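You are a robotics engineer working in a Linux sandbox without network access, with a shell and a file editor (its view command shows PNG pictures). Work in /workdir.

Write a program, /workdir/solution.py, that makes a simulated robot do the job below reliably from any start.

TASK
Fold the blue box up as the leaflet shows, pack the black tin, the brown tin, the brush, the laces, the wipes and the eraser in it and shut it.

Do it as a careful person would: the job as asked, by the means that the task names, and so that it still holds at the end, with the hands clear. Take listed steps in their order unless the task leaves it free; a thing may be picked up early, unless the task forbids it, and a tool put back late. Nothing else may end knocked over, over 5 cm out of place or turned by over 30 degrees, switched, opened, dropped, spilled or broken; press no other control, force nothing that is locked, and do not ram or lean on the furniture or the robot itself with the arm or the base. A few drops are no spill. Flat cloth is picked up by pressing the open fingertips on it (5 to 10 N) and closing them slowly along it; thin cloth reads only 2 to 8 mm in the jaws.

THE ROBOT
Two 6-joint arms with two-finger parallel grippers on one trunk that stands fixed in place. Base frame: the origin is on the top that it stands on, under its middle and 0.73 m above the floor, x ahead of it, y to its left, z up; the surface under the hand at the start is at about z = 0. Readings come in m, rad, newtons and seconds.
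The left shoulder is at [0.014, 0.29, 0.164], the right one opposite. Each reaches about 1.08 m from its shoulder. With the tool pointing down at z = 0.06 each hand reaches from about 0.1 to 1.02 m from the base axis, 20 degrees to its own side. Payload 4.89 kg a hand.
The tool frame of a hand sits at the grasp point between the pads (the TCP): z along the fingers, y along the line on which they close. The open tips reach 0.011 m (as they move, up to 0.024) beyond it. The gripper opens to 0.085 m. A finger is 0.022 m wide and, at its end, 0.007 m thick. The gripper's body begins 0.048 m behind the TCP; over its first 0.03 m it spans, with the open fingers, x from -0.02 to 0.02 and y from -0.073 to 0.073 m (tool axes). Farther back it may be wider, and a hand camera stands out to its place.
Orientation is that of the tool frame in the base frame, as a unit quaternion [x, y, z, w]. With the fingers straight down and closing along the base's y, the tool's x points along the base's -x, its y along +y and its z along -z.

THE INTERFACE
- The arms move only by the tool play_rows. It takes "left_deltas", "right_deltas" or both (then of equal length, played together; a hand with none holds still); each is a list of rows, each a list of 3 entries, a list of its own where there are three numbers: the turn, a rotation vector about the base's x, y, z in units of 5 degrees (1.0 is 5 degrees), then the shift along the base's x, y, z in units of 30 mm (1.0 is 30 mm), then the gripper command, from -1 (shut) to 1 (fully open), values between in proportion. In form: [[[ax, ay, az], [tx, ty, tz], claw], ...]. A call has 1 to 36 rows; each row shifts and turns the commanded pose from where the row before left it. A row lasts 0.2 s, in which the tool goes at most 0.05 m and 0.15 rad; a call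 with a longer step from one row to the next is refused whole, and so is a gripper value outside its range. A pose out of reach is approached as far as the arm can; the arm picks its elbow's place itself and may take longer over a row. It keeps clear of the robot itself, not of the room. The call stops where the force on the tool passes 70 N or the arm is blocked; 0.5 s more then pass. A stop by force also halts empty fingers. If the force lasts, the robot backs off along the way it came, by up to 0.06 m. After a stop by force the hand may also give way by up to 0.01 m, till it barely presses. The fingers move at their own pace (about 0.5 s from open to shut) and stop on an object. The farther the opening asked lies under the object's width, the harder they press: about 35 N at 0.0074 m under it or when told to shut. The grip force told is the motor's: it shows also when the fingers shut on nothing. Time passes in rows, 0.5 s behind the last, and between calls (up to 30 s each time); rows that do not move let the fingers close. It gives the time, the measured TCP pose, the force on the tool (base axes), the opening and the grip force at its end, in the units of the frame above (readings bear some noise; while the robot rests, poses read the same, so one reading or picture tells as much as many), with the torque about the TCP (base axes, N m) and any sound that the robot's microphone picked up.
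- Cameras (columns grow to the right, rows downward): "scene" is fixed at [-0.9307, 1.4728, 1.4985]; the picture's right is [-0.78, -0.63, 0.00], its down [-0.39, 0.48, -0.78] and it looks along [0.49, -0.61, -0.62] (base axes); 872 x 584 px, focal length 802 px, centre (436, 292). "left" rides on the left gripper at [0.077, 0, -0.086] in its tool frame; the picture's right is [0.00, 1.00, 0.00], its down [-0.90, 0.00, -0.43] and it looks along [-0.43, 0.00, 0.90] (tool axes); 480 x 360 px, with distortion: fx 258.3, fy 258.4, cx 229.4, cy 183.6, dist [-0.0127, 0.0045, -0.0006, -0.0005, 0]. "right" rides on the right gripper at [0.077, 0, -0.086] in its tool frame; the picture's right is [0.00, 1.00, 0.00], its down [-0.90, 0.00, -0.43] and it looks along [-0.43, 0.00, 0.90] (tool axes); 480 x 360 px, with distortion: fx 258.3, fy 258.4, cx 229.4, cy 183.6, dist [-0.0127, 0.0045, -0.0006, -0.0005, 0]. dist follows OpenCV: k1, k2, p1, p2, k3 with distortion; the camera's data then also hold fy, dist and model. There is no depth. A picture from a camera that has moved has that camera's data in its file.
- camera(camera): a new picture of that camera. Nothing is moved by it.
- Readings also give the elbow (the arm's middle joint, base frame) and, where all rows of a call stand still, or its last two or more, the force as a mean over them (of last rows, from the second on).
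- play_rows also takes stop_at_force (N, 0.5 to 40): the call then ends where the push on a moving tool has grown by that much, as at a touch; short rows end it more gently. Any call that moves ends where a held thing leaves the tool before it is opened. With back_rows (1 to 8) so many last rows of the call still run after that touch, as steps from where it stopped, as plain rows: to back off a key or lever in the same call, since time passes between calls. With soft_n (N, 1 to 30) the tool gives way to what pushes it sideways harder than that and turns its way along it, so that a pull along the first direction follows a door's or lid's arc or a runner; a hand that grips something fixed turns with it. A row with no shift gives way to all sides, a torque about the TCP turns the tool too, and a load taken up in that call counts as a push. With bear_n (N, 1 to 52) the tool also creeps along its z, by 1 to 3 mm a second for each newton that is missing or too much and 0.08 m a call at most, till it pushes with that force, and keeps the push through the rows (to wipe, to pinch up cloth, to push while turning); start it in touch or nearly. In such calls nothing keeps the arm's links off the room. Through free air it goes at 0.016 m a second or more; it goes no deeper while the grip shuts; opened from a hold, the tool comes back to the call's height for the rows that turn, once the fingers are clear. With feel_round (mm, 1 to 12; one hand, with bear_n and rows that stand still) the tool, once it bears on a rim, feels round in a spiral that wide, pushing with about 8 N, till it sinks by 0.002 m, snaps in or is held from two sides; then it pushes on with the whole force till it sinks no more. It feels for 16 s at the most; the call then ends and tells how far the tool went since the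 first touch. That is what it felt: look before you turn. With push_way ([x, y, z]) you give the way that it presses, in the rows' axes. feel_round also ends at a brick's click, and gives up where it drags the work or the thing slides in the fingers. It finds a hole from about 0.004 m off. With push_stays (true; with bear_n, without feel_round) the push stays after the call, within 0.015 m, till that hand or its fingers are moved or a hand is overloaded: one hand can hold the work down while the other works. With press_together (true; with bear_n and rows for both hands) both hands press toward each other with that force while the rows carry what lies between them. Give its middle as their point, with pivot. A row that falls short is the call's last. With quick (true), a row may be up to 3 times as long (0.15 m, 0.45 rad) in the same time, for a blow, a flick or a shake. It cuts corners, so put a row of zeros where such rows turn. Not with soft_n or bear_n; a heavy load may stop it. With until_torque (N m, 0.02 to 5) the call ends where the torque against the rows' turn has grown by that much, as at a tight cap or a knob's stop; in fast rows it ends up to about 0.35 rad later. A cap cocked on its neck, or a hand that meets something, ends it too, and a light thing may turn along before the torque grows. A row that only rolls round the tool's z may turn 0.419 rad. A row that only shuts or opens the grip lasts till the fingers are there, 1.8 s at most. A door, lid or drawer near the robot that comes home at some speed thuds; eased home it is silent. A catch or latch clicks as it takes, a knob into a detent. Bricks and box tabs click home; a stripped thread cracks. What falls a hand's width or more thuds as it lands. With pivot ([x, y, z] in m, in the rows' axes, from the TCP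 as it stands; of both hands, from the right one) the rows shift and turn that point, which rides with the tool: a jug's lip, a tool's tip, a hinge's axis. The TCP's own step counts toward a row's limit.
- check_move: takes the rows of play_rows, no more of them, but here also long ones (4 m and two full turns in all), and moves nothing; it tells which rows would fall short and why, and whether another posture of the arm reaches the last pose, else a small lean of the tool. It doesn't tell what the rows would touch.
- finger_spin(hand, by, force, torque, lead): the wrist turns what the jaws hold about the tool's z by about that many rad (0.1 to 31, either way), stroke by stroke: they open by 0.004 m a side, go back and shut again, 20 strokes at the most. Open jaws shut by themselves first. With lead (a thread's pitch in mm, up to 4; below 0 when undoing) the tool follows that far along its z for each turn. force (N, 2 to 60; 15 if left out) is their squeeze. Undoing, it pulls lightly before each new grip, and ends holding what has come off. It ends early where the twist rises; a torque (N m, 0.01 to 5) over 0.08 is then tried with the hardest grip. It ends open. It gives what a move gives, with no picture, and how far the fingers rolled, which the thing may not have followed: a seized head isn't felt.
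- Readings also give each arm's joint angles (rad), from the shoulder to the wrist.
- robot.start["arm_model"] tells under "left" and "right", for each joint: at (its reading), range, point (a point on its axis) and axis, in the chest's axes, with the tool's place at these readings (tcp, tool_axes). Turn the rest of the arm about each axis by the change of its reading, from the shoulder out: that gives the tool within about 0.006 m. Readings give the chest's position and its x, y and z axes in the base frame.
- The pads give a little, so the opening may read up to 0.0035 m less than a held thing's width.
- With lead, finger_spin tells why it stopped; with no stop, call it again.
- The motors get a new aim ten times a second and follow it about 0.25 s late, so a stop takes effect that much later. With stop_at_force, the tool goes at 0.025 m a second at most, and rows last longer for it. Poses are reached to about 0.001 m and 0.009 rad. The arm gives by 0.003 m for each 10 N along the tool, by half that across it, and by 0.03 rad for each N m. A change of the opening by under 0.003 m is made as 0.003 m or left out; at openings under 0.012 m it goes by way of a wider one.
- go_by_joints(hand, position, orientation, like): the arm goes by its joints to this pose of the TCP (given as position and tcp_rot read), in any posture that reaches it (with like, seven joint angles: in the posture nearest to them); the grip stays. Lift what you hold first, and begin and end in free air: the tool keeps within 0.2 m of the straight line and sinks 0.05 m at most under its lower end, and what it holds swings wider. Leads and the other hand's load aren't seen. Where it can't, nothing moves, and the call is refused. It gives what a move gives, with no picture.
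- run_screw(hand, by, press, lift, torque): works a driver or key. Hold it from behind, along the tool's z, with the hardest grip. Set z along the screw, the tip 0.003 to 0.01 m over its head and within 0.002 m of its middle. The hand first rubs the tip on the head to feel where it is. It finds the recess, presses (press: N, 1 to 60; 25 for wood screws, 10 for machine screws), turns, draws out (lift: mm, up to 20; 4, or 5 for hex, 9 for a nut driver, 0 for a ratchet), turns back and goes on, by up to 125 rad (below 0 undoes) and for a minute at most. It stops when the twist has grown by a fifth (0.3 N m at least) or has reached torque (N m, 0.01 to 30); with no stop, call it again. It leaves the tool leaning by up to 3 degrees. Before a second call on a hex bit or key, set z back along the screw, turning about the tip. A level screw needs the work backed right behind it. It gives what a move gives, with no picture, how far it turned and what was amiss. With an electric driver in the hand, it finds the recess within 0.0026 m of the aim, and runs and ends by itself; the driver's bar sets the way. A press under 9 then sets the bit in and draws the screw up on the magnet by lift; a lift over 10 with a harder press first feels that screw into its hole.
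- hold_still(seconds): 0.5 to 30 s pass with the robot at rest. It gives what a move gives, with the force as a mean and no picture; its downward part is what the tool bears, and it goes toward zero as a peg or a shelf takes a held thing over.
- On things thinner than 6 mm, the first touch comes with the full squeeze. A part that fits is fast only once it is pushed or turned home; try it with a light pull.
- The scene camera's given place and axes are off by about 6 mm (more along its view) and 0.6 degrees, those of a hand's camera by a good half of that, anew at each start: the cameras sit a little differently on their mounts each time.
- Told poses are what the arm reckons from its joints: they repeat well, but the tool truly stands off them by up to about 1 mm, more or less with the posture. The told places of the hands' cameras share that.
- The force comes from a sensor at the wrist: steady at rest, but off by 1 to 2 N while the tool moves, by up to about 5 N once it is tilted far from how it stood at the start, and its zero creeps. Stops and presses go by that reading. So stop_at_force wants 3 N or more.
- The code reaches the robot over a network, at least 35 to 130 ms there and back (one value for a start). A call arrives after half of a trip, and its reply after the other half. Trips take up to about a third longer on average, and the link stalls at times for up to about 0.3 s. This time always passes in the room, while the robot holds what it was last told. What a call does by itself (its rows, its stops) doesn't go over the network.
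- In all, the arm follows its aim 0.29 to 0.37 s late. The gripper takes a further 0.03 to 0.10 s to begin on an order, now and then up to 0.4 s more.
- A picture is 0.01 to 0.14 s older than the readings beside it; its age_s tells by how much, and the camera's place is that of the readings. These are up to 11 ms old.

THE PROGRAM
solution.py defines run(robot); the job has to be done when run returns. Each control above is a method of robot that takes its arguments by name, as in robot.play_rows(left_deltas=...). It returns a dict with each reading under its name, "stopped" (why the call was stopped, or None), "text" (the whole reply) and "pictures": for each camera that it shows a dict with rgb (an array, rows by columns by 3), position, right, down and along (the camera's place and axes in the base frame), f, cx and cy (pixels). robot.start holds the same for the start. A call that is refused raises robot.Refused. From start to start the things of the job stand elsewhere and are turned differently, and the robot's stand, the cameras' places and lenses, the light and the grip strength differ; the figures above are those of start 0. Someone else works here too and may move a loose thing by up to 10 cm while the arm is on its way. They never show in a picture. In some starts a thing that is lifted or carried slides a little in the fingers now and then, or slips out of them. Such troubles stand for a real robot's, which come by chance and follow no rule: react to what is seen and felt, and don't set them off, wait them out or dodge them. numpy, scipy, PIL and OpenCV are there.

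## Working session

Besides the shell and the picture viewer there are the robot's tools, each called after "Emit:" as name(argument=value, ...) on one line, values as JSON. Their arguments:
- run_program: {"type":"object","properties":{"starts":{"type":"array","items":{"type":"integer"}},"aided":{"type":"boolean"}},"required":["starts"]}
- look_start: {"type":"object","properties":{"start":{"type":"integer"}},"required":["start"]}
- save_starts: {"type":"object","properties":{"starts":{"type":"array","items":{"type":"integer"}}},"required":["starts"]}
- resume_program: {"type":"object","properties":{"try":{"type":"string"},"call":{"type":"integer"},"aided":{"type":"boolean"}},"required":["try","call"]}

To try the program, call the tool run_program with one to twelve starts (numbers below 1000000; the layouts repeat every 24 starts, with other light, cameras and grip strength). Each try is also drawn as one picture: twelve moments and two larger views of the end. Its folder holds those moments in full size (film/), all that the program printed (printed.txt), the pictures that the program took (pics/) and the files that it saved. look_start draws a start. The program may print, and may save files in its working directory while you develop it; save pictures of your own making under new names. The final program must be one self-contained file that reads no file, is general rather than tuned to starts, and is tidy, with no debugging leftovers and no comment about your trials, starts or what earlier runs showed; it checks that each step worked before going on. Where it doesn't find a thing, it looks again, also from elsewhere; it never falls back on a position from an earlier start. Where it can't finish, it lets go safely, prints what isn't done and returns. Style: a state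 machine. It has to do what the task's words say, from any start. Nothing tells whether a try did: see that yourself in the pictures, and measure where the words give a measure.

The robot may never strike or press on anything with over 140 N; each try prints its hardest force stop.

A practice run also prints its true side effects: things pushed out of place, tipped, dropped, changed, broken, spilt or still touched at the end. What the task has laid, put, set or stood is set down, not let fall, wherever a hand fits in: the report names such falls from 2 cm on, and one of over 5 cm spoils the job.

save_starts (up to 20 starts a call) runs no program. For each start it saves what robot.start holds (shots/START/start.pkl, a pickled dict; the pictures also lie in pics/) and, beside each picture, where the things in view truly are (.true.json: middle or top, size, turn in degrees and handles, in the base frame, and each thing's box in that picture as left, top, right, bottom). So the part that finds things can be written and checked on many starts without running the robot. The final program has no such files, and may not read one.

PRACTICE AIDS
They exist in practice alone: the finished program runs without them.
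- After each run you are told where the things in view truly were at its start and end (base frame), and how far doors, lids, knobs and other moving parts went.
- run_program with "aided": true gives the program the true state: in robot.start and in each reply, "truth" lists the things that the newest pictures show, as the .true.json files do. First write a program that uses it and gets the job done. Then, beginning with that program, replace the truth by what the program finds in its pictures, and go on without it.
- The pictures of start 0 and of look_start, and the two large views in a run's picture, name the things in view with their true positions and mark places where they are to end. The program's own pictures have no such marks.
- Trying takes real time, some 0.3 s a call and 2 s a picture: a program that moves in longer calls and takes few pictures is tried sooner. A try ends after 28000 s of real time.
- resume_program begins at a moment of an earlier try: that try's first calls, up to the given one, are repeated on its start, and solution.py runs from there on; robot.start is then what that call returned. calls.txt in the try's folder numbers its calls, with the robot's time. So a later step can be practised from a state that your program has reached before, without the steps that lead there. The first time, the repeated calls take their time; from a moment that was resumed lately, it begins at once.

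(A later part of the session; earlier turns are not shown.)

```bash
cd /workdir && sed -n 1,400p src/d_plans.py
```

```text
# ---------------------------------------------------------------------------------------------
# The hands' work on the box. Each piece is a procedure that runs on the robot or as a rehearsal.
# Creases spring back, so they are bent well beyond their angle and kept there for a while.

ENOUGH, LEAST = 0.01, 0.003
ABOVE = 0.1
SET_TIME = 8.0
GENTLE = 0.007


class Rehearsal:
    """Stands in for the robot, and notes the poses that a piece of work goes through."""

    def __init__(self):
        self.aim, self.moments = {}, []

    def go(self, step=None, rest=None, guard=None, **ways):
        ways = {hand: [way] if isinstance(way, Pose) else list(way) for hand, way in ways.items()}
        count = max(map(len, ways.values()))
        for leg in {0, count // 2, count - 1} if count > 3 else range(count):
            self.aim = {**self.aim, **{hand: way[min(leg, len(way) - 1)] for hand, way in ways.items()}}
            self.moments.append(self.aim)
        self.aim = {**self.aim, **{hand: way[-1] for hand, way in ways.items()}}

    approach = go

    def grip(self, hand, width):
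        self.go(**{hand: self.aim[hand].opened(width)})

    def bear(self, hand, pose, _):
        self.go(**{hand: pose})

    def heard(self, _):
        return True

    def measured(self, hand):
        return self.aim[hand]

    def opening(self, hand):
        return self.aim[hand].width

    def force(self, hand):
        return np.zeros(3)

    def ignore(self, *_):
        pass

    sync = wait = require = ignore


def rehearse(work, box):
    rehearsal = Rehearsal()
    work(rehearsal, box)
    return rehearsal.moments


def facing(hand, box, degrees):
    """A hand's yaw, given against the box, within the range of its last joint."""
    middle = 45 if hand == "B" else -45
    return box.yaw + middle + wrap(degrees - middle)


def lift_off(rig, hand):
    rig.go(**{hand: rig.aim[hand].at_height(ABOVE)})


def hold_down(rig, hand, pose):
    """Press the card onto the table with both fingertips."""
    rig.go(**{hand: pose.at_height(0.015)})
    rig.sync(hand)
    rig.go(**{hand: pose.at_height(-0.009)}, step=0.006, rest=1)
    rig.require(rig.force(hand)[2] > 10, "the card is not held down")


def pinch(rig, hand, pose, shut=0.0):
    """Come down over a wall and shut the fingers on it. A hard grip would lift the front wall's tabs."""
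    rig.go(**{hand: pose.backed(0.04)})
    rig.sync(hand)
    rig.go(**{hand: pose}, step=0.015)
    rig.grip(hand, shut)
    rig.require(0.001 < rig.opening(hand) - shut < 0.006, "the card is not in the fingers")


def let_go(rig, hand, width):
    rig.grip(hand, width)
    back = rig.aim[hand].backed(0.04)
    rig.go(**{hand: [back, back.at_height(max(ABOVE, back.point[2]))]})


def pusher(hand, box, hinge, outward):
    """Poses of the shut fingers, by their face toward a hinge: out from it, height and lean."""
    yaw = facing(hand, box, hinge.yaw - box.yaw + 180 * outward)
    return lambda out, height, lean=0.0: Pose(hinge.at(out, 0.0, height), yaw, hinge.way(0) * lean, 0.0,
                                              (-FINGER_HALF if outward else FINGER_HALF, 0.0))


@dataclass(frozen=True)
class Crease:
    """How to bend a flat panel: its length, how hard (m) and how far its edge is prised up, and
    at what radius and to what angle it is then pushed."""
    panel: str
    length: float
    squeeze: float
    prised: int
    radius: float
    top: float


def prise(rig, hand, at, crease):
    """Press on the edge of a flat panel and take it up along its arc, till a finger fits under it."""
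    start, radius = crease.length + 0.006, crease.length - crease.squeeze
    rig.go(**{hand: at(start, 0.007, -3)})
    rig.sync(hand)
    rig.go(**{hand: at(start, -0.0015, -3)}, step=0.002, rest=1)
    table = rig.measured(hand).point[2]
    rig.require(table < 0.0022, "the finger stands on the card")
    rig.go(**{hand: [at(start, table + 0.0006, -3), at(radius, table + 0.0006, -3)]}, step=0.003)
    way = [arc(radius, angle) for angle in range(5, crease.prised + 1, 5)]
    rig.go(**{hand: [at(out, up + table - 0.001, -3) for out, up in way]}, step=0.01)
    rig.wait(2.0)
    rig.go(**{hand: [at(start, way[-1][1] + 0.004, -3), at(start, 0.004, -3)]}, step=0.01)


def fold_panel(rig, box, crease, hand, along, outward, depth, aside, twist, lean):
    """One hand holds the card down while the other turns a flat panel up and over."""
    panel, holder = PANELS[crease.panel], other(hand)
    hinge = box.frame(*panel.hinge, panel.out)
    at = pusher(hand, box, hinge.frame(0.0, along), outward)
    hold = Pose(hinge.at(-depth, aside, ABOVE), facing(holder, box, panel.out + twist), hinge.way(180) * lean, 0.06)
    rig.approach(**{holder: hold, hand: at(crease.length + 0.006, ABOVE, -3)})
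    hold_down(rig, holder, hold)
    prise(rig, hand, at, crease)
    edge = [arc(crease.length, angle) for angle in range(20, 81, 10)]
    rig.go(**{hand: [at(out + CARD / 2, max(0.004, up - 0.014)) for out, up in edge]}, step=0.01)
    way = [at(crease.radius * c + CARD / 2 * s, crease.radius * s + CARD / 2 * (1 - c))
           for c, s in (arc(1.0, angle) for angle in np.linspace(90, crease.top, 7))]
    rig.go(**{hand: way}, step=0.01)
    rig.wait(SET_TIME)
    clear = crease.length * (0.5 if crease.top > 120 else 0.9)
    rig.go(**{hand: way[::-1] + [at(clear, crease.length - 0.012), at(clear, ABOVE)]}, step=0.02)
    lift_off(rig, holder)


def panel_folds(crease, alongs, depths):
    return [partial(fold_panel, crease=crease, hand=hand, along=along, outward=outward, depth=depth, aside=along + off,
                    twist=twist, lean=lean)
            for twist, lean in ((0, 10), (180, 10), (0, -6)) for off in (0.0, 0.03, -0.03) for depth in depths
            for along in alongs for outward in (True, False) for hand in "AB"]


def side_folds(panel):
    return panel_folds(Crease(panel, 0.053, 0.006, 40, 0.0395, 138), (0.0, 0.03, -0.03, 0.055, -0.055, 0.068, -0.068),
                       (0.157, 0.19, 0.23, 0.13))


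def wing_folds(panel, along):
    return panel_folds(Crease(panel, 0.045, 0.006, 40, 0.033, 160), (0.0, along), (0.142, 0.17))


def inner_wall_folds():
    return panel_folds(Crease("wall top", 0.0577, 0.0047, 50, 0.041, 106), (0.0, 0.025, -0.025, 0.088),
                       (0.185, 0.155, 0.13, 0.11))


def flap_folds():
    return panel_folds(Crease("flap", 0.045, 0.006, 40, 0.033, 104), (-0.03, -0.055, 0.0), (0.128, 0.15))


def side_pinch(hand, box, sx, y, lean=0.0, flip=0):
    """The open hand over a side wall."""
    return Pose(box.at(sx * (FLOOR_X + 0.004), y, 0.03), facing(hand, box, (90 if hand == "B" else -90) + flip),
                box.way(0) * 8 * sx + box.way(90) * lean, 0.04)


def front_pinch(hand, box, x, flip=0):
    """The open hand over the finished front wall."""
    return Pose(box.at(x, -0.083, 0.035), facing(hand, box, flip), width=0.03)


def inner_pinch(hand, box, x, flip=0):
    """The open hand over the inner wall, while the front wall still lies flat."""
    return Pose(box.at(x, -0.146, 0.029), facing(hand, box, flip), width=0.075)


def fold_ear(rig, box, sx, sy, lean, away):
    """One hand keeps the side wall upright while the other turns its ear in."""
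    hand = "A" if sy > 0 else "B"
    holder = other(hand)

    def at(angle, gap=0.0):
        c, s = arc(1.0, angle)
        off = CARD / 2 + gap + 0.013 * abs(c) + FINGER_HALF * abs(s)
        return Pose(box.at(sx * (0.111 - 0.036 * s + off * c), sy * (0.0835 + 0.036 * c + off * s), 0.028),
                    box.yaw - 90 * sy, box.way(90) * sy * lean * max(0.0, angle - 60) / 90)

    hold = side_pinch(holder, box, sx, -sy * 0.055, -sy * away)
    rig.approach(**{holder: hold.backed(0.07), hand: at(0, 0.012).at_height(ABOVE)})
    pinch(rig, holder, hold)
    rig.go(**{hand: at(0, 0.012)})
    rig.sync(hand)
    rig.go(**{hand: [at(a) for a in np.linspace(0, 152, 12)]}, step=0.012)
    rig.wait(SET_TIME)
    rig.go(**{hand: [at(a) for a in np.linspace(152, 75, 5)] + [at(75).at_height(ABOVE)]}, step=0.02)
    let_go(rig, holder, hold.width)


def ear_folds(sx, sy):
    return [partial(fold_ear, sx=sx, sy=sy, lean=lean, away=away) for lean, away in ((12, 0), (0, 12), (12, 12), (20, 6))]


def floor_hold(box, x, lean):
    return Pose(box.at(x, 0.048, ABOVE), box.yaw - 90, box.way(90) * lean, 0.03)


def raise_front_wall(rig, box, x, lean):
    """Take the inner wall and lead it along the front wall's arc."""
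    def at(angle, z, width=0.0):
        out, up = arc(0.0595, angle)
        return Pose(box.at(x, -FLOOR_Y - out, z + up), box.yaw, width=width)

    hold = floor_hold(box, x, lean)
    rig.approach(A=hold, B=at(0, ABOVE, 0.075))
    hold_down(rig, "A", hold)
    pinch(rig, "B", at(0, 0.029, 0.075))
    rig.go(B=[at(a, 0.017) for a in range(10, 91, 10)], step=0.01)
    rig.wait(SET_TIME)
    rig.grip("B", 0.075)
    rig.go(B=rig.aim["B"].at_height(0.14))
    lift_off(rig, "A")


def lock_front_wall(rig, box, x, lean):
    """Roll the inner wall over the ears, squeeze it to the front wall and press its tabs home."""
    def inner(y, z):
        return Pose(box.at(-0.02, y, z), box.yaw, width=0.03, offset=(0.0, 0.015))

    def outer(width):
        return Pose(box.at(-0.02, max(-0.0895, -0.083 - width / 2), 0.017 + width / 2), box.yaw, width=width,
                    offset=(0.0, -width / 2))

    def on_top(y, z):
        return Pose(box.at(0.075, y, z), box.yaw - 180, box.way(0) * 20)

    def ease(pose):
        """The creases yield slowly: go on only when they have followed."""
        rig.go(B=pose, step=0.002, rest=2)
        for _ in range(5):
            if rig.force("B")[2] > 12 or rig.opening("B") > pose.width + 0.004:
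                rig.wait(1.5)

    def press(y, depth, seconds):
        rig.go(A=on_top(y, 0.066), rest=1)
        rig.sync("A")
        rig.bear("A", on_top(y, 0.057), depth * (UP + 0.17 * box.way(0)))
        rig.wait(seconds)
        rig.go(A=on_top(y, 0.066), step=0.01)

    hold = floor_hold(box, x, lean)
    rig.approach(A=hold, B=inner(-0.165, 0.14))
    hold_down(rig, "A", hold)
    rig.go(B=inner(-0.165, 0.085))
    rig.sync("B")
    rig.go(B=[inner(-0.1, 0.088), inner(-0.075, 0.088), inner(-0.064, 0.078), inner(-0.061, 0.066)], step=0.008)
    for z in (0.058, 0.051, 0.044, 0.038, 0.032):
        ease(inner(-0.061, z))
    for width in (0.026, 0.022, 0.018, 0.014, GENTLE):
        ease(outer(width))
    rig.require(rig.opening("B") < 0.012, "the inner wall is not against the front wall")
    lift_off(rig, "A")
    rig.go(A=[Pose(box.at(0.1, 0.06, ABOVE), box.yaw - 180), on_top(-0.08, ABOVE)])
    for y in (-0.08, -0.078, -0.082):
        press(y, 0.016, 2.0)
        if rig.heard("click"):
            break
        rig.grip("B", 0.0)
        rig.grip("B", GENTLE)
    press(-0.0775, 0.019, SET_TIME)
    lift_off(rig, "A")
    rig.require(rig.heard("click"), "the tabs have not clicked home")
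    let_go(rig, "B", 0.03)


def front_works(work):
    return [partial(work, x=x, lean=lean) for x in (0.0, 0.025, -0.025) for lean in (14, 22)]


def shut_lid(rig, box, tilt):
    """Raise the back wall by the flap, push the lid over, tuck the flap in and press the lid down."""
    def flap(angle, width=0.0):
        lean = min(angle, 40)
        return Pose(box.at(0.0, FLOOR_Y + arc(0.2175, angle)[0] - arc(0.025, lean)[1],
                           CARD / 2 + arc(0.2175, angle)[1] + arc(0.025, lean)[0]), box.yaw, box.way(-90) * lean, width)

    def behind(y, z):
        return Pose(box.at(0.0, y, z), box.yaw, box.way(0) * tilt, offset=(0.0, -0.013))

    def on_lid(angle, along, width=0.0):
        c, s = arc(1.0, angle)
        return Pose(box.at(0.0, FLOOR_Y - along * s + 0.002 * c, 0.0545 + along * c + 0.002 * s), box.yaw,
                    box.way(90) * np.interp(angle, [0, 10, 70], [0, 20, 33]), width,
                    (0.0, -width / 2 - np.interp(angle, [0, 20, 55], [0.013, 0.009, 0.0])))

    def tucker(y, z):
        return Pose(box.at(0.0, y, z), box.yaw + 90, box.way(-90) * 6 + box.way(0) * tilt, 0.0, (-FINGER_HALF, 0.0))

    hold = front_pinch("B", box, 0.04)
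    rig.approach(B=hold.at_height(ABOVE), A=flap(0, 0.07).at_height(ABOVE))
    pinch(rig, "B", hold, GENTLE)
    pinch(rig, "A", flap(0, 0.07))
    rig.go(A=[flap(a) for a in range(5, 76, 5)], step=0.02)
    rig.wait(3.0)
    rig.go(A=[flap(a) for a in range(70, 44, -5)], step=0.02)
    rig.grip("A", 0.07)
    rig.go(A=[rig.aim["A"].backed(0.04), behind(0.24, 0.22), behind(0.325, 0.18), behind(0.325, 0.075)])
    rig.go(A=[behind(FLOOR_Y + arc(0.2165, a)[0] + 0.002, arc(0.2165, a)[1] - 0.014) for a in range(25, 91, 5)], step=0.02)
    rig.go(A=[on_lid(a, 0.148) for a in range(5, 31, 5)], step=0.02)
    rig.grip("B", hold.width)
    rig.go(B=[hold.at_height(0.07), tucker(-0.125, 0.085)])
    rig.go(A=[on_lid(a, 0.148) for a in range(35, 71, 5)], step=0.02)
    rig.go(A=[on_lid(71, 0.148 - width / 2, width) for width in (0.015, 0.03, 0.045, 0.06, 0.075)]
           + [on_lid(73, 0.068, 0.075)], step=0.01, rest=1)
    rig.go(B=[tucker(-0.105, 0.07), tucker(-0.09, 0.066), tucker(-0.078, 0.061), tucker(-0.073, 0.06)], step=0.005, rest=2)
    rig.go(A=rig.aim["A"].shifted(-0.014 * UP), B=tucker(-0.078, 0.06), step=0.002, rest=2)
    rig.go(B=[tucker(-0.1, 0.07), tucker(-0.11, 0.11)], step=0.01)
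    rig.go(B=[tucker(-0.044, 0.11), tucker(-0.044, 0.085)])
    rig.go(B=tucker(-0.044, 0.056), step=0.004, rest=2)
    rig.wait(5.0)
    rig.go(A=rig.aim["A"].backed(0.08), B=tucker(-0.044, 0.13))


def drag_box(rig, box, goal, hand, hold, shut):
    """Take the box by a wall and slide it to a place."""
    start = hold(hand, box)
    rig.approach(**{hand: start.backed(0.07)})
    pinch(rig, hand, start, shut)
    rig.go(**{hand: [hold(hand, box.toward(goal, part)).opened(shut) for part in np.linspace(0.125, 1, 8)]},
           step=0.015, rest=1)
    let_go(rig, hand, start.width)


def drags(carton, goal):
    """The ways to slide the box, by the walls that stand."""
    holds = []
    if carton.angle("wall top") > 60:
        holds += [(partial(front_pinch, x=x), GENTLE) for x in (0.0, 0.04, -0.04)]
    for sx, side in ((1, "far side"), (-1, "near side")):
        if carton.angle(side) > 60:
            holds += [(partial(side_pinch, sx=sx, y=y), 0.0) for y in (0.0, 0.045, -0.045)]
    if carton.angle("inner wall") > 35 and carton.angle("front wall") < 15:
        holds += [(partial(inner_pinch, x=x), 0.0) for x in (0.0, 0.04, 0.085, -0.04)]
    return [partial(drag_box, goal=goal, hand=hand, hold=partial(hold, flip=flip), shut=shut)
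            for hold, shut in holds for flip in (0, 180) for hand in "BA"]


# ---------------------------------------------------------------------------------------------
# Carrying the items.

HOVER = 0.075
PARK = Place(0.37, -0.4, 0.0)


@dataclass(frozen=True)
class Grasp:
    """A way for hand B to hold an item: turned against it, and leaning about the closing axis."""
    kind: Kind
    twist: float
    lean: float = 0.0
    play: float = 0.024

    @property
    def span(self):
        return self.kind.width if self.kind.round or self.twist % 180 == 0 else self.kind.length

    def pose(self, place, rise=0.0):
        """The hand, shut on the item."""
        ahead, aside = arc(1.0, self.lean)
        z = max(self.kind.height - 0.004 - 0.008 * ahead, 0.003 + FINGER_HALF * abs(aside)) + rise
        way = place.way(self.twist)
        return unwound("B", Pose(place.at(0, 0, z) - 0.008 * aside * way, place.yaw + self.twist, way * self.lean, self.span))

    def around(self, place):
        """The hand, open round the item."""
        return self.pose(place).opened(min(OPEN, self.span + self.play))

    def balls(self, pose):
        """The balls of the item, in the hand at a pose."""
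        frame = Place(pose.point[0], pose.point[1], pose.yaw - self.twist)
        x, y = self.kind.length / 2 - 0.011, self.kind.width / 2 - 0.011
        return np.array([(*frame.at(i * x, j * y, pose.point[2]), 0.012) for i in (-1, 0, 1) for j in (-1, 1)])

    def taking_gap(self, room, place, floor=-1.0):
        pose = self.around(place)
        poses = [pose, pose.backed(0.035), pose.backed(HOVER), pose.shifted(UP * 0.045)]
        return room.least_gap([{"B": p} for p in poses], floor)

    def setting_gap(self, room, place, rise, floor=-1.0):
        pose = self.pose(place, rise).opened(self.span + 0.006)
        poses = [pose, pose.shifted(UP * 0.03), pose.shifted(UP * HOVER)]
```

```bash
cd /workdir && sed -n 401,700p src/d_plans.py; cat src/g_job.py
```

```text
        return room.least_gap([{"B": p} for p in poses], floor)

    def into(self, slot):
        """The ways round in which the item can be set into a slot from this grasp."""
        kind = self.kind
        if abs(self.lean) > 24 or not kind.round and (self.twist % 180 != 0) != kind.by_ends:
            return []
        return [slot.frame(0.0, 0.0, flip - self.twist * kind.round) for flip in (0, 180)]


def grasps(kind):
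    """All ways to hold an item, the plainest first."""
    twists = range(0, 360, 30) if kind.round else (0, 180, 90, 270) if kind.length < 0.07 else (0, 180)
    leans = [0] + [sign * lean for lean in (12, 24, 34, 42) for sign in (1, -1)]
    return [Grasp(kind, twist, lean, play) for lean in leans for play in (0.024, 0.014) for twist in twists]


def try_slot(rig, box, grasp, flip):
    pose = grasp.pose(grasp.into(box.frame(*astuple(grasp.kind.slot)))[flip], CARD)
    rig.go(B=[pose, pose.shifted(UP * HOVER)])


def packings(kind):
    return [partial(try_slot, grasp=Grasp(kind, 90 * kind.by_ends), flip=flip) for flip in (0, 1)]


def inside_gap(box, kind, place):
    """How far an item stays within the part of the floor that the lid's flaps leave free."""
    return -block_distance(box.local(kind.rim(place)), (-0.098, -0.07, -1.0), (0.098, 0.081, 1.0)).max()


def is_packed(room, name):
    return room.carton.angle("wall top") > 60 and inside_gap(room.carton.place, KINDS[name], room.items[name]) > -0.003


def free_slot(room, name):
    """An item's slot in the box, or the nearest one that has room, or else one on top of the others."""
    kind, box, others = KINDS[name], room.carton.place, Room(items=room.without(name).items)
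    reach = (kind.length if kind.by_ends else kind.width) / 2 + 0.014

    def gap_of(slot, _):
        hand = slot.frame(0.0, 0.0, 90 * kind.by_ends)
        fingers = [hand.at(x, y, 0.01) for x in (-FINGER_HALF, 0.0, FINGER_HALF) for y in (-reach, reach)]
        return min(inside_gap(box, kind, slot), others.distance(np.r_[kind.rim(slot), fingers]).min())

    usual = box.frame(*astuple(kind.slot))
    slots = itertools.product(np.arange(-0.08, 0.081, 0.004), np.arange(-0.056, 0.065, 0.004), (0.0, 90.0))
    slot, gap = best_of([usual] + sorted((box.frame(*slot) for slot in slots), key=usual.apart), gap_of, 0.004)
    return slot if gap > 0.001 else box.frame(0.0, 0.005, kind.slot.yaw)


def packing_gap(room, grasp, slot, floor):
    """The hand's clearance in the box. The balls overstate its knuckles there."""
    return grasp.setting_gap(room.but(items={}), slot, CARD, floor - 0.007) + 0.007


def packing(room, name):
    """The grasp and the slot for packing an item from where it lies; None where there is no room for that."""
    def gap_of(choice, floor):
        grasp, slot = choice
        gap = grasp.taking_gap(room.without(name), room.items[name], max(floor, LEAST))
        return gap if gap <= max(floor, LEAST) else min(gap, packing_gap(room, grasp, slot, floor))

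    slot = free_slot(room, name)
    choices = [(grasp, way) for grasp in grasps(KINDS[name]) for way in grasp.into(slot)]
    choice, gap = best_of(room.varied(choices), gap_of, 0.006)
    return choice if gap > LEAST else None


def when_packing(room, course, name):
    """The room as it will be when an item's turn comes."""
    box = course[name].place
    before = itertools.takewhile(lambda earlier: earlier != name, KINDS)
    return room.but(carton=course[name]).having({n: box.frame(*astuple(KINDS[n].slot)) for n in before})


def table_reach(room):
    """How far ahead there is sure to be table, by the things that stand on it."""
    reaches = [room.carton.rim()[:, 0].max()] + [place.x + 0.015 for place in room.items.values()]
    return max(reaches + [0.45 if room.leaflet and room.leaflet.x > 0.2 else 0.0])


def parking(room, name, sweep, course, far):
    """The grasp and the spot, short of x = far, for setting an item aside; None where there is none."""
    kind, others, then = KINDS[name], room.without(name), when_packing(room, course, name).without(name)
    gaps = {grasp: grasp.taking_gap(others, room.items[name], LEAST) for grasp in room.varied(grasps(kind))}
    takes = [grasp for grasp, gap in gaps.items() if gap > max(LEAST, min(0.007, max(gaps.values()) - 0.002))]
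    slot = free_slot(then, name)
    packs = [grasp for grasp in (Grasp(kind, 90 * kind.by_ends + flip, lean) for lean in (0, 12, -12) for flip in (0, 180))
             if any(packing_gap(then, grasp, way, 0.005) > 0.005 for way in grasp.into(slot))]
    spots = itertools.product(np.arange(0.02, far, 0.015), np.arange(-0.54, 0.3, 0.015), (0, 90, 45, -45))
    for spot in sorted((Place(*spot) for spot in spots), key=partial(PARK.apart, lever=0.01)) if takes else ():
        rim = kind.rim(spot)
        if rim[:, 0].max() > far or sweep.distance(rim).min() < 0.02 or others.distance(rim).min() < 0.032:
            continue
        if any(grasp.taking_gap(then, spot, ENOUGH) > ENOUGH for grasp in packs):
            for grasp, goal in itertools.product(takes[:8], (spot, spot.frame(0.0, 0.0, 180))):
                if grasp.setting_gap(others, goal, 0.0, ENOUGH) > ENOUGH:
                    return grasp, goal
    return None


def nudge(rig, _, start, stroke):
    """Push an item along the table with the shut fingers."""
    rig.approach(B=start.backed(0.05))
    rig.go(B=start, step=0.01, guard=8)
    rig.go(B=start.shifted(stroke), step=0.008, guard=15)
    rig.go(B=[start.shifted(0.9 * stroke), start.shifted(0.9 * stroke).backed(0.06)], step=0.02)


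def nudging(room, name, far):
    """A push that takes an item to where the hand can grasp it, and that spot; None where there is none."""
    kind, place, others = KINDS[name], room.items[name], room.without(name)

    def lying_gap(spot):
        rim = kind.rim(spot)
        card = np.linalg.norm(rim[:, None, :2] - room.carton.rim()[:, :2], axis=2).min()
        return min(others.distance(rim).min(), robot_distance(rim).min(), card, far - spot.x, spot.x - TABLE_BACK)

    for length, angle in itertools.product((0.04, 0.07, 0.1, 0.13, 0.16), range(0, 360, 30 if kind.round else 90)):
        way = place.way(angle)
        spot = place.frame(*arc(length, angle))
        if (min(lying_gap(place.toward(spot, part)) for part in np.linspace(0.2, 1, 5)) < min(ENOUGH, lying_gap(place))
                or not any(grasp.taking_gap(others, spot, ENOUGH) > ENOUGH for grasp in grasps(kind))):
            continue
        half = (kind.width if angle % 180 else kind.length) / 2
        leans = [heading(toward) * lean for lean in (15, 30, 42) for toward in range(0, 360, 30)]
        starts = [unwound("B", Pose(place.at(0, 0, 0.012) - (half + back) * way, place.yaw + angle + twist, lean))
                  for lean in leans for back in (0.02, 0.03) for twist in (0, 180, 90, 270)]

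        def gap_of(start, floor):
            gap = room.least_gap([{"B": start}, {"B": start.backed(0.02)}], floor) + 0.003
            work = partial(nudge, start=start, stroke=(length + 0.008) * way)
            return gap if gap <= floor else min(gap, others.least_gap(rehearse(work, None), floor))

        start, gap = best_of(room.varied(starts), gap_of, 0.008)
        if gap > 0.005:
            return partial(nudge, start=start, stroke=(length + 0.008) * way), spot
    return None


def neighbours(room, names):
    """The other loose items that lie close to the named ones, the closest first."""
    apart = {name: min(place.apart(room.items[n], 0.0) for n in names)
             for name, place in room.items.items() if name not in names and not is_packed(room, name)}
    return sorted((name for name in apart if apart[name] < 0.16), key=apart.get)


def in_the_way(room, sweep, course):
    """The loose items that lie where the work will pass, or that cannot be packed from where they lie."""
    return [name for name, kind in KINDS.items() if name in course and not is_packed(room, name) and (
        sweep.distance(kind.rim(room.items[name])).min() < 0.012 or not packing(when_packing(room, course, name), name))]


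# ---------------------------------------------------------------------------------------------
# The order of the work, and where on the table each step is done.


@dataclass(frozen=True)
class Step:
    """A piece of work: its variants, a good place for the box, the angles that it leaves (first that
    which shows that it worked), and whether the hands keep off the walls that already stand."""
    variants: list
    place: Place
    angles: dict = field(default_factory=dict)
    aloof: bool = False

    def choice(self, room, carton):
        walls = carton.bent(dict.fromkeys(self.angles, 0.0)) if self.aloof else None
        return choose(room.but(carton=walls), self.variants, carton.place)


MIDDLE, WINGS, FRONT = Place(0.2, 0.015, 8.0), Place(0.2, -0.06, 15.0), Place(0.22, -0.09, 0.0)
STEPS = {
    "far side": Step(side_folds("far side"), Place(0.14, 0.13, 5.0), {"far side": 79}, aloof=True),
    "near side": Step(side_folds("near side"), Place(0.2, 0.135, 10.0), {"near side": 79}, aloof=True),
    "far back ear": Step(ear_folds(1, 1), MIDDLE, {"far back ear": 87}),
    "far front ear": Step(ear_folds(1, -1), MIDDLE, {"far front ear": 87}),
    "near back ear": Step(ear_folds(-1, 1), MIDDLE, {"near back ear": 87}),
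    "near front ear": Step(ear_folds(-1, -1), MIDDLE, {"near front ear": 87}),
    "inner wall": Step(inner_wall_folds(), MIDDLE, {"inner wall": 56, "wall top": 2}, aloof=True),
    "front wall": Step(front_works(raise_front_wall), MIDDLE, {"front wall": 50, "wall top": 2, "inner wall": 25}),
    "tabs": Step(front_works(lock_front_wall), MIDDLE,
                 {"front wall": 90, "wall top": 90, "inner wall": 90, "far side": 89, "near side": 89}),
    "far wing": Step(wing_folds("far wing", -0.025), WINGS, {"far wing": 91}, aloof=True),
    "near wing": Step(wing_folds("near wing", 0.025), WINGS, {"near wing": 91}, aloof=True),
    "flap": Step(flap_folds(), FRONT, {"flap": 58}, aloof=True),
    **{name: Step(packings(kind), FRONT) for name, kind in KINDS.items()},
    "lid": Step([partial(shut_lid, tilt=tilt) for tilt in (0, 6, 12)], FRONT, {"lid": 92, "back wall": 88, "flap": 88}),
}


def choose(room, variants, box):
    """The variant of a piece of work that has room at the box's place, and its clearance."""
    return best_of(room.varied(variants), lambda work, floor: room.least_gap(rehearse(work, box), floor), ENOUGH)


def steps_gap(room, carton, names, floor=-1.0):
    """The clearance for some steps, all done where the box lies."""
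    least = 1.0
    for name in names:
        angles = STEPS[name].angles
        for part in (0.25, 1.0):
            rim = carton.bent({panel: (1 - part) * carton.angle(panel) + part * angles[panel] for panel in angles}).rim()
            rim = rim[rim[:, 2] > 0.012]
            least = min([least, *room.distance(rim), *robot_distance(rim)])
        if least > floor:
            least = min(least, STEPS[name].choice(room, carton)[1])
        if least <= floor:
            break
        carton = carton.bent(angles)
    return least


def slide_gap(room, carton, goal):
    """The clearance for sliding the box to a place; it may stay as close to things as it starts."""
    gaps = [room.carton_gap(carton.moved(carton.place.toward(goal, part))) for part in np.linspace(0, 1, 6)]
    return min(min(gaps) + max(0.0, ENOUGH - gaps[0]), gaps[-1], choose(room, drags(carton, goal), carton.place)[1])


def workplace(room, carton, names):
    """A place for some steps that the box can be slid to."""
    def gap_of(place, floor):
        gap = steps_gap(room, carton.moved(place), names, floor)
        return gap if gap <= floor or place == carton.place else min(gap, slide_gap(room, carton, place))

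    near = STEPS[names[0]].place
    shifts = itertools.product((0, 0.01, -0.01, 0.02, -0.02, 0.035), (0, 0.015, -0.015, 0.03, -0.03), (0, 4, -4))
    places = sorted((Place(near.x + x, near.y + y, near.yaw + yaw) for x, y, yaw in shifts), key=near.apart)
    return best_of([carton.place] + places, gap_of, ENOUGH)[0]


def itinerary(leaflet, carton, names):
    """For each step in its order, the box as it is to lie before that step.

    A flat blank gives no hold, so the first panel is turned up where the blank lies.
    """
    room, names, course, settled = Room(leaflet), list(names), {}, None
    if not drags(carton, carton.place):
        first, _ = best_of([name for name in ("far side", "inner wall") if name in names],
                           lambda name, floor: steps_gap(room, carton, [name], floor), ENOUGH)
        names.sort(key=lambda name: name != first)
    for index, name in enumerate(names):
        if STEPS[name].place != settled and drags(carton, carton.place):
            settled = STEPS[name].place
            carton = carton.moved(workplace(room, carton, [n for n in names[index:] if STEPS[n].place == settled]))
        course[name] = carton
        carton = carton.bent(STEPS[name].angles)
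    return course


class Sweep:
    """The part of the table that the box and the hands will pass over."""

    def __init__(self, leaflet, carton, course):
        self.grid, room = Grid((-0.2, -0.7), (0.7, 0.7), 0.005), Room(leaflet)
        free = np.ones(self.grid.xy.shape[:2], np.uint8)
        for name, before in course.items():
            if before.place != carton.place:
                drag, _ = choose(room, drags(carton, before.place), carton.place)
                self.mark(free, drag, carton, carton.moved(before.place))
            self.mark(free, STEPS[name].choice(room, before)[0], before)
            carton = before.bent(STEPS[name].angles)
        self.map = cv2.distanceTransform(free, cv2.DIST_L2, 5) * self.grid.cell

    def mark(self, free, work, *cartons):
        moments = rehearse(work, cartons[0].place)
        balls = np.concatenate([hand_balls(pose) for poses in moments for pose in poses.values()])
        low = balls[balls[:, 2] - balls[:, 3] < 0.035]
        points = [low[:, :3] + low[:, 3:] * heading(angle) for angle in range(0, 360, 45)]
        cells = self.grid.cells(np.concatenate(points + [carton.rim() for carton in cartons]))
        cv2.fillConvexPoly(free, cv2.convexHull(np.int32(np.round(cells))), 0)

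    def distance(self, points):
        return sample(self.map, self.grid.cells(points))


# ---------------------------------------------------------------------------------------------
# The job.

State = Enum("State", "SURVEY FIND PLAN DECIDE PARK SLIDE FOLD CHECK PACK RECOVER LEAVE GIVE_UP DONE")
TRIES = 6


class Job:
    """The state machine. Each state is the method of its name, and gives the next state."""

    def __init__(self, robot):
        self.cell = Cell(robot)
        self.left = list(STEPS)
        self.course, self.sweep, self.far = {}, None, 0.0
        self.subject, self.failed = None, None
        self.failures, self.shifts = Counter(), Counter()

    def run(self):
        state = State.SURVEY
        while state is not State.DONE:
            try:
                state = getattr(self, state.name.lower())()
            except (Trouble, self.cell.robot.Refused) as trouble:
                print(f"{state.name.lower()} ({self.subject or 'start'}): {trouble}")
                self.failed = state
                self.failures[self.subject] += 1
                self.turn_to(self.subject)
                if state is State.GIVE_UP:
                    return
                state = State.RECOVER if self.failures[self.subject] < TRIES else State.GIVE_UP

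    def turn_to(self, subject):
        self.subject = subject
        self.cell.room = self.cell.room.but(retry=self.failures[subject])

    def survey(self):
        self.cell.survey()
        return State.FIND

    def find(self):
        """Look again for the items whose place is not known."""
        self.cell.search([name for name in KINDS if name not in self.cell.room.items])
        return State.PLAN

    def plan(self):
        room = self.cell.room
        self.course = itinerary(room.leaflet, room.carton, self.left)
        self.left = list(self.course)
        self.sweep = Sweep(room.leaflet, room.carton, self.course)
        self.far = self.far or table_reach(room)
        return State.DECIDE

    def decide(self):
        if not self.left:
            return State.LEAVE
        self.turn_to(self.left[0])
        room, goal = self.cell.room, self.course[self.subject].place
        if in_the_way(room, self.sweep, self.course):
            return State.PARK
        if room.carton.place.apart(goal) > 0.012 and drags(room.carton, goal):
            return State.SLIDE
        return State.PACK if self.subject in KINDS else State.FOLD

    def park(self):
        """Set an item aside. One that cannot be grasped is pushed to where it can, or its neighbours make room."""
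        cell, names = self.cell, in_the_way(self.cell.room, self.sweep, self.course)
        carrying = partial(parking, sweep=self.sweep, course=self.course), cell.carry
        for (plan, act), candidates in ((carrying, names), ((nudging, cell.push), names), (carrying, neighbours(cell.room, names))):
            for name in candidates:
                self.turn_to(name)
                choice = self.shifts[name] < 2 * TRIES and plan(cell.room, name, far=self.far)
                if choice:
                    self.shifts[name] += 1
                    act(name, *choice)
                    return State.DECIDE
        self.turn_to(names[0])
        raise Trouble("there is no way to set it aside")

    def slide(self):
        cell, goal = self.cell, self.course[self.subject].place
        carton = cell.room.carton
        cell.perform(*choose(cell.room.but(carton=None), drags(carton, goal), carton.place))
        cell.see_box(carton.moved(goal))
        cell.require(cell.room.carton.place.apart(goal) < 0.012, "the box did not follow")
        return State.DECIDE

    def fold(self):
        room = self.cell.room
        self.cell.perform(*STEPS[self.subject].choice(room.without(*(n for n in KINDS if n not in self.left)), room.carton))
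        return State.CHECK

    def check(self):
        self.cell.require(self.is_folded(), "the fold has not stayed")
        return self.done()

    def is_folded(self):
        """Look whether the fold in hand stands, and note how the box is bent."""
        cell, angles = self.cell, STEPS[self.subject].angles
        before, panel = cell.room.carton, next(iter(angles))
        views = cell.see_box(before.bent(angles), panel)
        seen = panel_angle(views, cell.room.carton, panel)
        if seen > angles[panel] - 11 - 2 * cell.room.retry:
            return True
        cell.note_box(fit_carton(views, before.moved(cell.room.carton.place).bent({panel: max(seen, 0.0)}))[0])
        return False

    def pack(self):
        cell, name = self.cell, self.subject
        if not is_packed(cell.room, name):
            choice = packing(cell.room, name)
            cell.require(choice, "the hand has no room")
            cell.carry(name, *choice)
        cell.require(is_packed(cell.room, name), "it lies askew")
        return self.done()

    def done(self):
        self.left.remove(self.subject)
        del self.course[self.subject]
        return State.DECIDE

    def recover(self):
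        cell = self.cell
        cell.let_go_all()
        if not self.far:
            return State.SURVEY
        if self.failed is State.FOLD and self.is_folded():
            self.done()
        cell.see_box(cell.room.carton, height=0.4)
        cell.search([name for name in KINDS if name in self.left])
        return State.PLAN

    def leave(self):
        for hand in "BA":
            self.cell.step_aside(hand, [{other(hand): RESTS[other(hand)][0]}])
        print("The box is folded, packed and shut.")
        return State.DONE

    def give_up(self):
        print("Not done:", ", ".join(self.left) or "taking the hands clear")
        self.cell.let_go_all()
        return State.DONE


def run(robot):
    Job(robot).run()
```

```bash
cd /workdir && cat dev/log.py dev/resume.py dev/build.py dev/ed.py; cat dev/cfg.py
```

```text
# ---------------------------------------------------------------- logging wrappers (dev)
import time as _t
import sys as _sys, builtins as _b
LOG=[]; STOP_AFTER=None; TRACE=[]
def tr(*a,**k): TRACE.append(' '.join(map(str,a)))
def print(*a,**k): tr(*a); _b.print(*[str(x)[:150] for x in a])
class Spy:
    def __init__(s,robot): s.r=robot; s.start=robot.start; s.Refused=robot.Refused; s.n=0; s.T={}; s.now={}; s.last={}; s.t=0; s.note(robot.start)
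    def note(s,r):
        if r.get('truth'):
            s.now={x['name']:x for x in r['truth'] if x['name']!='leaflet' or abs(x['centre'][1])<.6}; s.T.update(s.now)
        if 't' in r: s.t=r['t']
    def __getattr__(s,k):
        f=getattr(s.r,k)
        def g(**kw):
            r=f(**kw); s.n+=1; s.note(r)
            if k in('play_rows','hold_still'):
                fr=_sys._getframe(1); ch=[]
                while fr and len(ch)<2:
                    if fr.f_code.co_name not in('go','wait','grip','bear','g'): ch.append('%s:%d'%(fr.f_code.co_name,fr.f_lineno))
                    fr=fr.f_back
                c=JOB.cell; old=c.reply; c.reply=r; o=[]; part=_sys._getframe(1).f_locals.get('part')
                for h in 'AB':
                    mv=part and h in part[-1]
                    if mv or np.linalg.norm(c.force(h))>4:
                        keep_=c.aim[h]
                        if mv: c.aim[h]=part[-1][h]
                        a=c.aim[h]; m=c.measured(h); c.aim[h]=keep_
                        o.append('%s%s(%.0f %.0f %.1f y%.0f l%.0f w%.0f) d(%.1f %.1f %.1f) F(%.0f %.0f %.0f) w%.1f'%(h,'' if mv else '*',*np.array(a.point)*1e3,a.yaw,np.linalg.norm(a.lean),a.width*1e3,*(m.point-a.point)*1e3,*c.force(h),c.opening(h)*1e3))
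                c.reply=old
                for n,t in s.T.items():
                    if 'now' in t and n.startswith('blue') and abs(t['now']-s.last.get(n,0))>.9: s.last[n]=t['now']; o.append('%s:%.0f'%(SHORT.get(n[9:],''.join(k[0] for k in n[9:].split()).upper()),t['now']))
                b=s.T.get('blue box')
                if b and np.abs(np.subtract(b['centre'],s.last.get('c',0))).max()>.0015: s.last['c']=b['centre']; o.append('box %.0f %.0f %.0f'%(b['centre'][0]*1e3,b['centre'][1]*1e3*c.mirror[1,1],b['centre'][2]*1e3))
                tr('  ',s.n,ch[0].split(':')[0][:9],len(part) if part else '',*o,r.get('heard') or '')
                if r.get('stopped') or 'reach' in r['text']: tr('      !',' / '.join(l for l in r['text'].split('\n') if ':' not in l[:22] or 'reach' in l or 'stop' in l)[:330])
            if k=='check_move' and 'fall short' in r['text']: tr('      ?',s.n,r['text'][:260])
            return r
        return g
_pic=Cell.picture
def picture(self,hand,level=0.0):
    v=_pic(self,hand,level); v.truth=dict(self.robot.T); v.now=list(self.robot.now); return v
Cell.picture=picture
def pack_view(v): return dict(hand=v.hand,mount=v.mount.copy(),rgb=np.uint8(v.rgb+.5),position=v.position,axes=v.axes,focal=v.focal,centre=v.centre,dist=v.dist,clear=v.clear>.5)
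def plain(c): return (tuple(map(float,astuple(c.place))),dict(c.angles))
def boxerr(cell,c):
    if 'blue box' not in cell.robot.T: return ''
    cell.T=cell.robot.T; t=truebox(cell); return 'err(%.1f %.1f %.1f)'%((c.place.x-t.x)*1e3,(c.place.y-t.y)*1e3,wrap(c.place.yaw-t.yaw))
def keep(kind,cell,views,expected):
    LOG.append(dict(kind=kind,subject=JOB.subject,views=[pack_view(v) for v in views],truth=dict(cell.robot.T),expected=plain(expected),mirrored=cell.mirrored,items={n:astuple(p) for n,p in cell.room.items.items()}))
_see=Cell.see_box
def see_box(self,expected,*a,**k):
    r=_see(self,expected,*a,**k); keep('look',self,r,expected); c=self.room.carton
    tr('    look %.0f,%.0f,%.1f share %.2f'%(c.place.x*1e3,c.place.y*1e3,c.place.yaw,FIT[-1][1]),boxerr(self,c),'|',angs(self.robot.T).split(' ',4)[-1]); return r
Cell.see_box=see_box
FIT=[]; _fit=fit_carton
def fit_carton(views,*a,**k):
    r=_fit(views,*a,**k); FIT[:]=[(*r,views)]; return r
_gl=Cell.glance
def glance(self,hands):
    try: _gl(self,hands)
    finally:
        keep('glance',self,FIT[-1][2],self.room.carton); tr('    glance apart %.1f share %.2f'%(FIT[-1][0].place.apart(self.room.carton.place)*1e3,FIT[-1][1]))
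Cell.glance=glance
_pa=panel_angle
def panel_angle(v,c,n):
    r=_pa(v,c,n); tr('    angle',n,r); return r
_fi=find_items
def find_items(views,room,names,*a):
    SC.clear(); r=_fi(views,room,names,*a)
    if len(views)>1 and JOB.far: keep('search',JOB.cell,views,room.carton); tr('    wide',names,np.round(SC,2),{n:np.round(astuple(p),3) for n,p in r.items()})
    return r
SC=[]; _rated=rated
def rated(*a):
    r=_rated(*a); SC.append(r[0]); return r
_si=Cell.find_near
def find_near(self,view,name,place):
    SC.clear(); r=_si(self,view,name,place); sc=max(SC); r or keep('miss '+name,self,[view],self.room.carton); self.T=self.robot.T; t=trueitems(self).get(name)
    tr('    see',name,'score %.2f'%sc,r and 'off(%.1f %.1f %.1f)'%((r.x-place.x)*1e3,(r.y-place.y)*1e3,r.yaw-place.yaw),r and t and 'err(%.1f %.1f %.1f)'%((r.x-t.x)*1e3,(r.y-t.y)*1e3,0 if 'tin' in name else wrap(r.yaw-t.yaw,180))); return r
Cell.find_near=find_near
def traced(name):
    f=getattr(Job,name)
    def g(self):
        if name not in('decide','check'): tr('[%d t%.0f]'%(self.cell.robot.n,self.cell.robot.t),name,self.subject or '',flush=True)
        r=f(self)
        if name=='survey':
            c=self.cell; c.T=c.robot.T; T=trueitems(c)
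            tr('    box',boxerr(c,c.room.carton),'leaflet',c.room.leaflet and np.round(astuple(c.room.leaflet),3),{n:round(float(np.hypot(p.x-T[n].x,p.y-T[n].y))*1e3) if n in T else '' for n,p in c.room.items.items()})
        if name=='decide':
            c=self.cell; SAVED[c.robot.n]=dict(left=list(self.left),far=self.far,mirrored=c.mirrored,mounts={h:m.copy() for h,m in c.mounts.items()},leaflet=c.room.leaflet and astuple(c.room.leaflet),carton=plain(c.room.carton),items={n:astuple(p) for n,p in c.room.items.items()},widths={h:p.width for h,p in c.aim.items()})
            if STOP_AFTER and STOP_AFTER not in self.left: return State.DONE
        return r
    setattr(Job,name,g)
SAVED={}; RESUME=None
for _s in State:
    if _s is not State.DONE: traced(_s.name.lower())
def run(robot):
    global JOB
    JOB=Job(Spy(robot))
    if RESUME:
        n,d=RESUME; c=JOB.cell; c.robot.n=n; c.set_sides(d['mirrored']); c.mounts={h:np.array(m) for h,m in d['mounts'].items()}; JOB.left=d['left']; JOB.far=d['far']
        c.aim={h:p.opened(d['widths'][h]) for h,p in c.aim.items()}
        c.room=Room(d['leaflet'] and Place(*d['leaflet']),Carton(Place(*d['carton'][0]),d['carton'][1]),{n:Place(*p) for n,p in d['items'].items()}); Job.survey=lambda self: State.PLAN
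    try: JOB.run()
    finally:
        pickle.dump(SAVED,open('saved.pkl','wb')); open('trace.txt','w').write('\n'.join(TRACE))
        if LOG and JOB.cell.robot.T: pickle.dump(LOG,open('log.pkl','wb'))
import sys,glob,pickle,numpy as np
# usage: resume.py RUN CALL [STOP_AFTER] -> dev/cfg.py
run='/workdir/runs/'+sys.argv[1]; D=pickle.load(open(run+'/saved.pkl','rb'))
if len(sys.argv)<3: print({n:d['left'][:1] for n,d in D.items()}); sys.exit()
def pl(x):
    if isinstance(x,dict): return {k:pl(v) for k,v in x.items()}
    if isinstance(x,(list,tuple,np.ndarray)): return [pl(v) for v in x]
    return x.item() if isinstance(x,np.generic) else x
open('/workdir/dev/cfg.py','w').write('RESUME=(%s,%r)\nSTOP_AFTER=%r\n'%(sys.argv[2],pl(D[int(sys.argv[2])]),sys.argv[3] if len(sys.argv)>3 else None))
import glob,sys,types
def load(*extra):
    src=''.join(open(f).read() for f in sorted(glob.glob('/workdir/src/*.py')))+''.join(open('/workdir/dev/'+e).read() for e in extra)
    open('/tmp/built.py','w').write(src)
    m=types.ModuleType('sol'); sys.modules['sol']=m; exec(compile(src,'/tmp/built.py','exec'),m.__dict__); return m
if __name__=='__main__':
    load(*sys.argv[1:]); open('/workdir/solution.py','w').write(open('/tmp/built.py').read())
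def sub(p,*pairs):
    s=open(p).read()
    for a,b in pairs:
        assert s.count(a)==1,(p,a,s.count(a)); s=s.replace(a,b)
    open(p,'w').write(s)
def between(p,a,b):
    s=open(p).read(); i=s.index(a); return s[i:s.index(b,i)]
RESUME=(337,{'left': ['tabs', 'far wing', 'near wing', 'flap', 'black tin', 'brown tin', 'brush', 'laces', 'wipes', 'eraser', 'lid'], 'far': 0.41520153666792176, 'mirrored': True, 'mounts': {'A': [0.003405436239433589, 0.0014203462586493394, 0.006027826723227155, 0.0009855655601671651, 0.18993676149855726, -0.2339429780894826], 'B': [0.001215651910455128, 0.0022438256219132345, -0.0047096389743925, -0.07468844452868653, -0.04558135701347991, -0.07183028490144493]}, 'leaflet': [-0.09799999999999975, 0.07500000000000046, 187], 'carton': [[0.20109732221622734, 0.01956994408215318, 7.754227670067283], {'far side': 79.02693153949059, 'near side': 77.18528057342151, 'far back ear': 87, 'far front ear': 87, 'near back ear': 87, 'near front ear': 87, 'wall top': 5, 'inner wall': 21, 'front wall': 50}], 'items': {'laces': [0.018700000000000102, -0.1279000000000089, -81.75], 'eraser': [0.3811000000000006, -0.13970000000000857, 49.800000000000004], 'brush': [0.2686000000000005, -0.3282000000000093, 23.55], 'black tin': [0.3644000000000006, -0.4048000000000076, 0.0], 'brown tin': [0.19080000000000047, -0.24650000000001107, 0.0], 'wipes': [0.3648000000000003, -0.4949000000000025, -0.6]}, 'widths': {'A': 0.0, 'B': 0.0}})
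STOP_AFTER='tabs'
TRIES=1
```

```bash
cd /workdir && python dev/build.py dbg.py log.py && wc -l solution.py
```

```text
2324 solution.py
```

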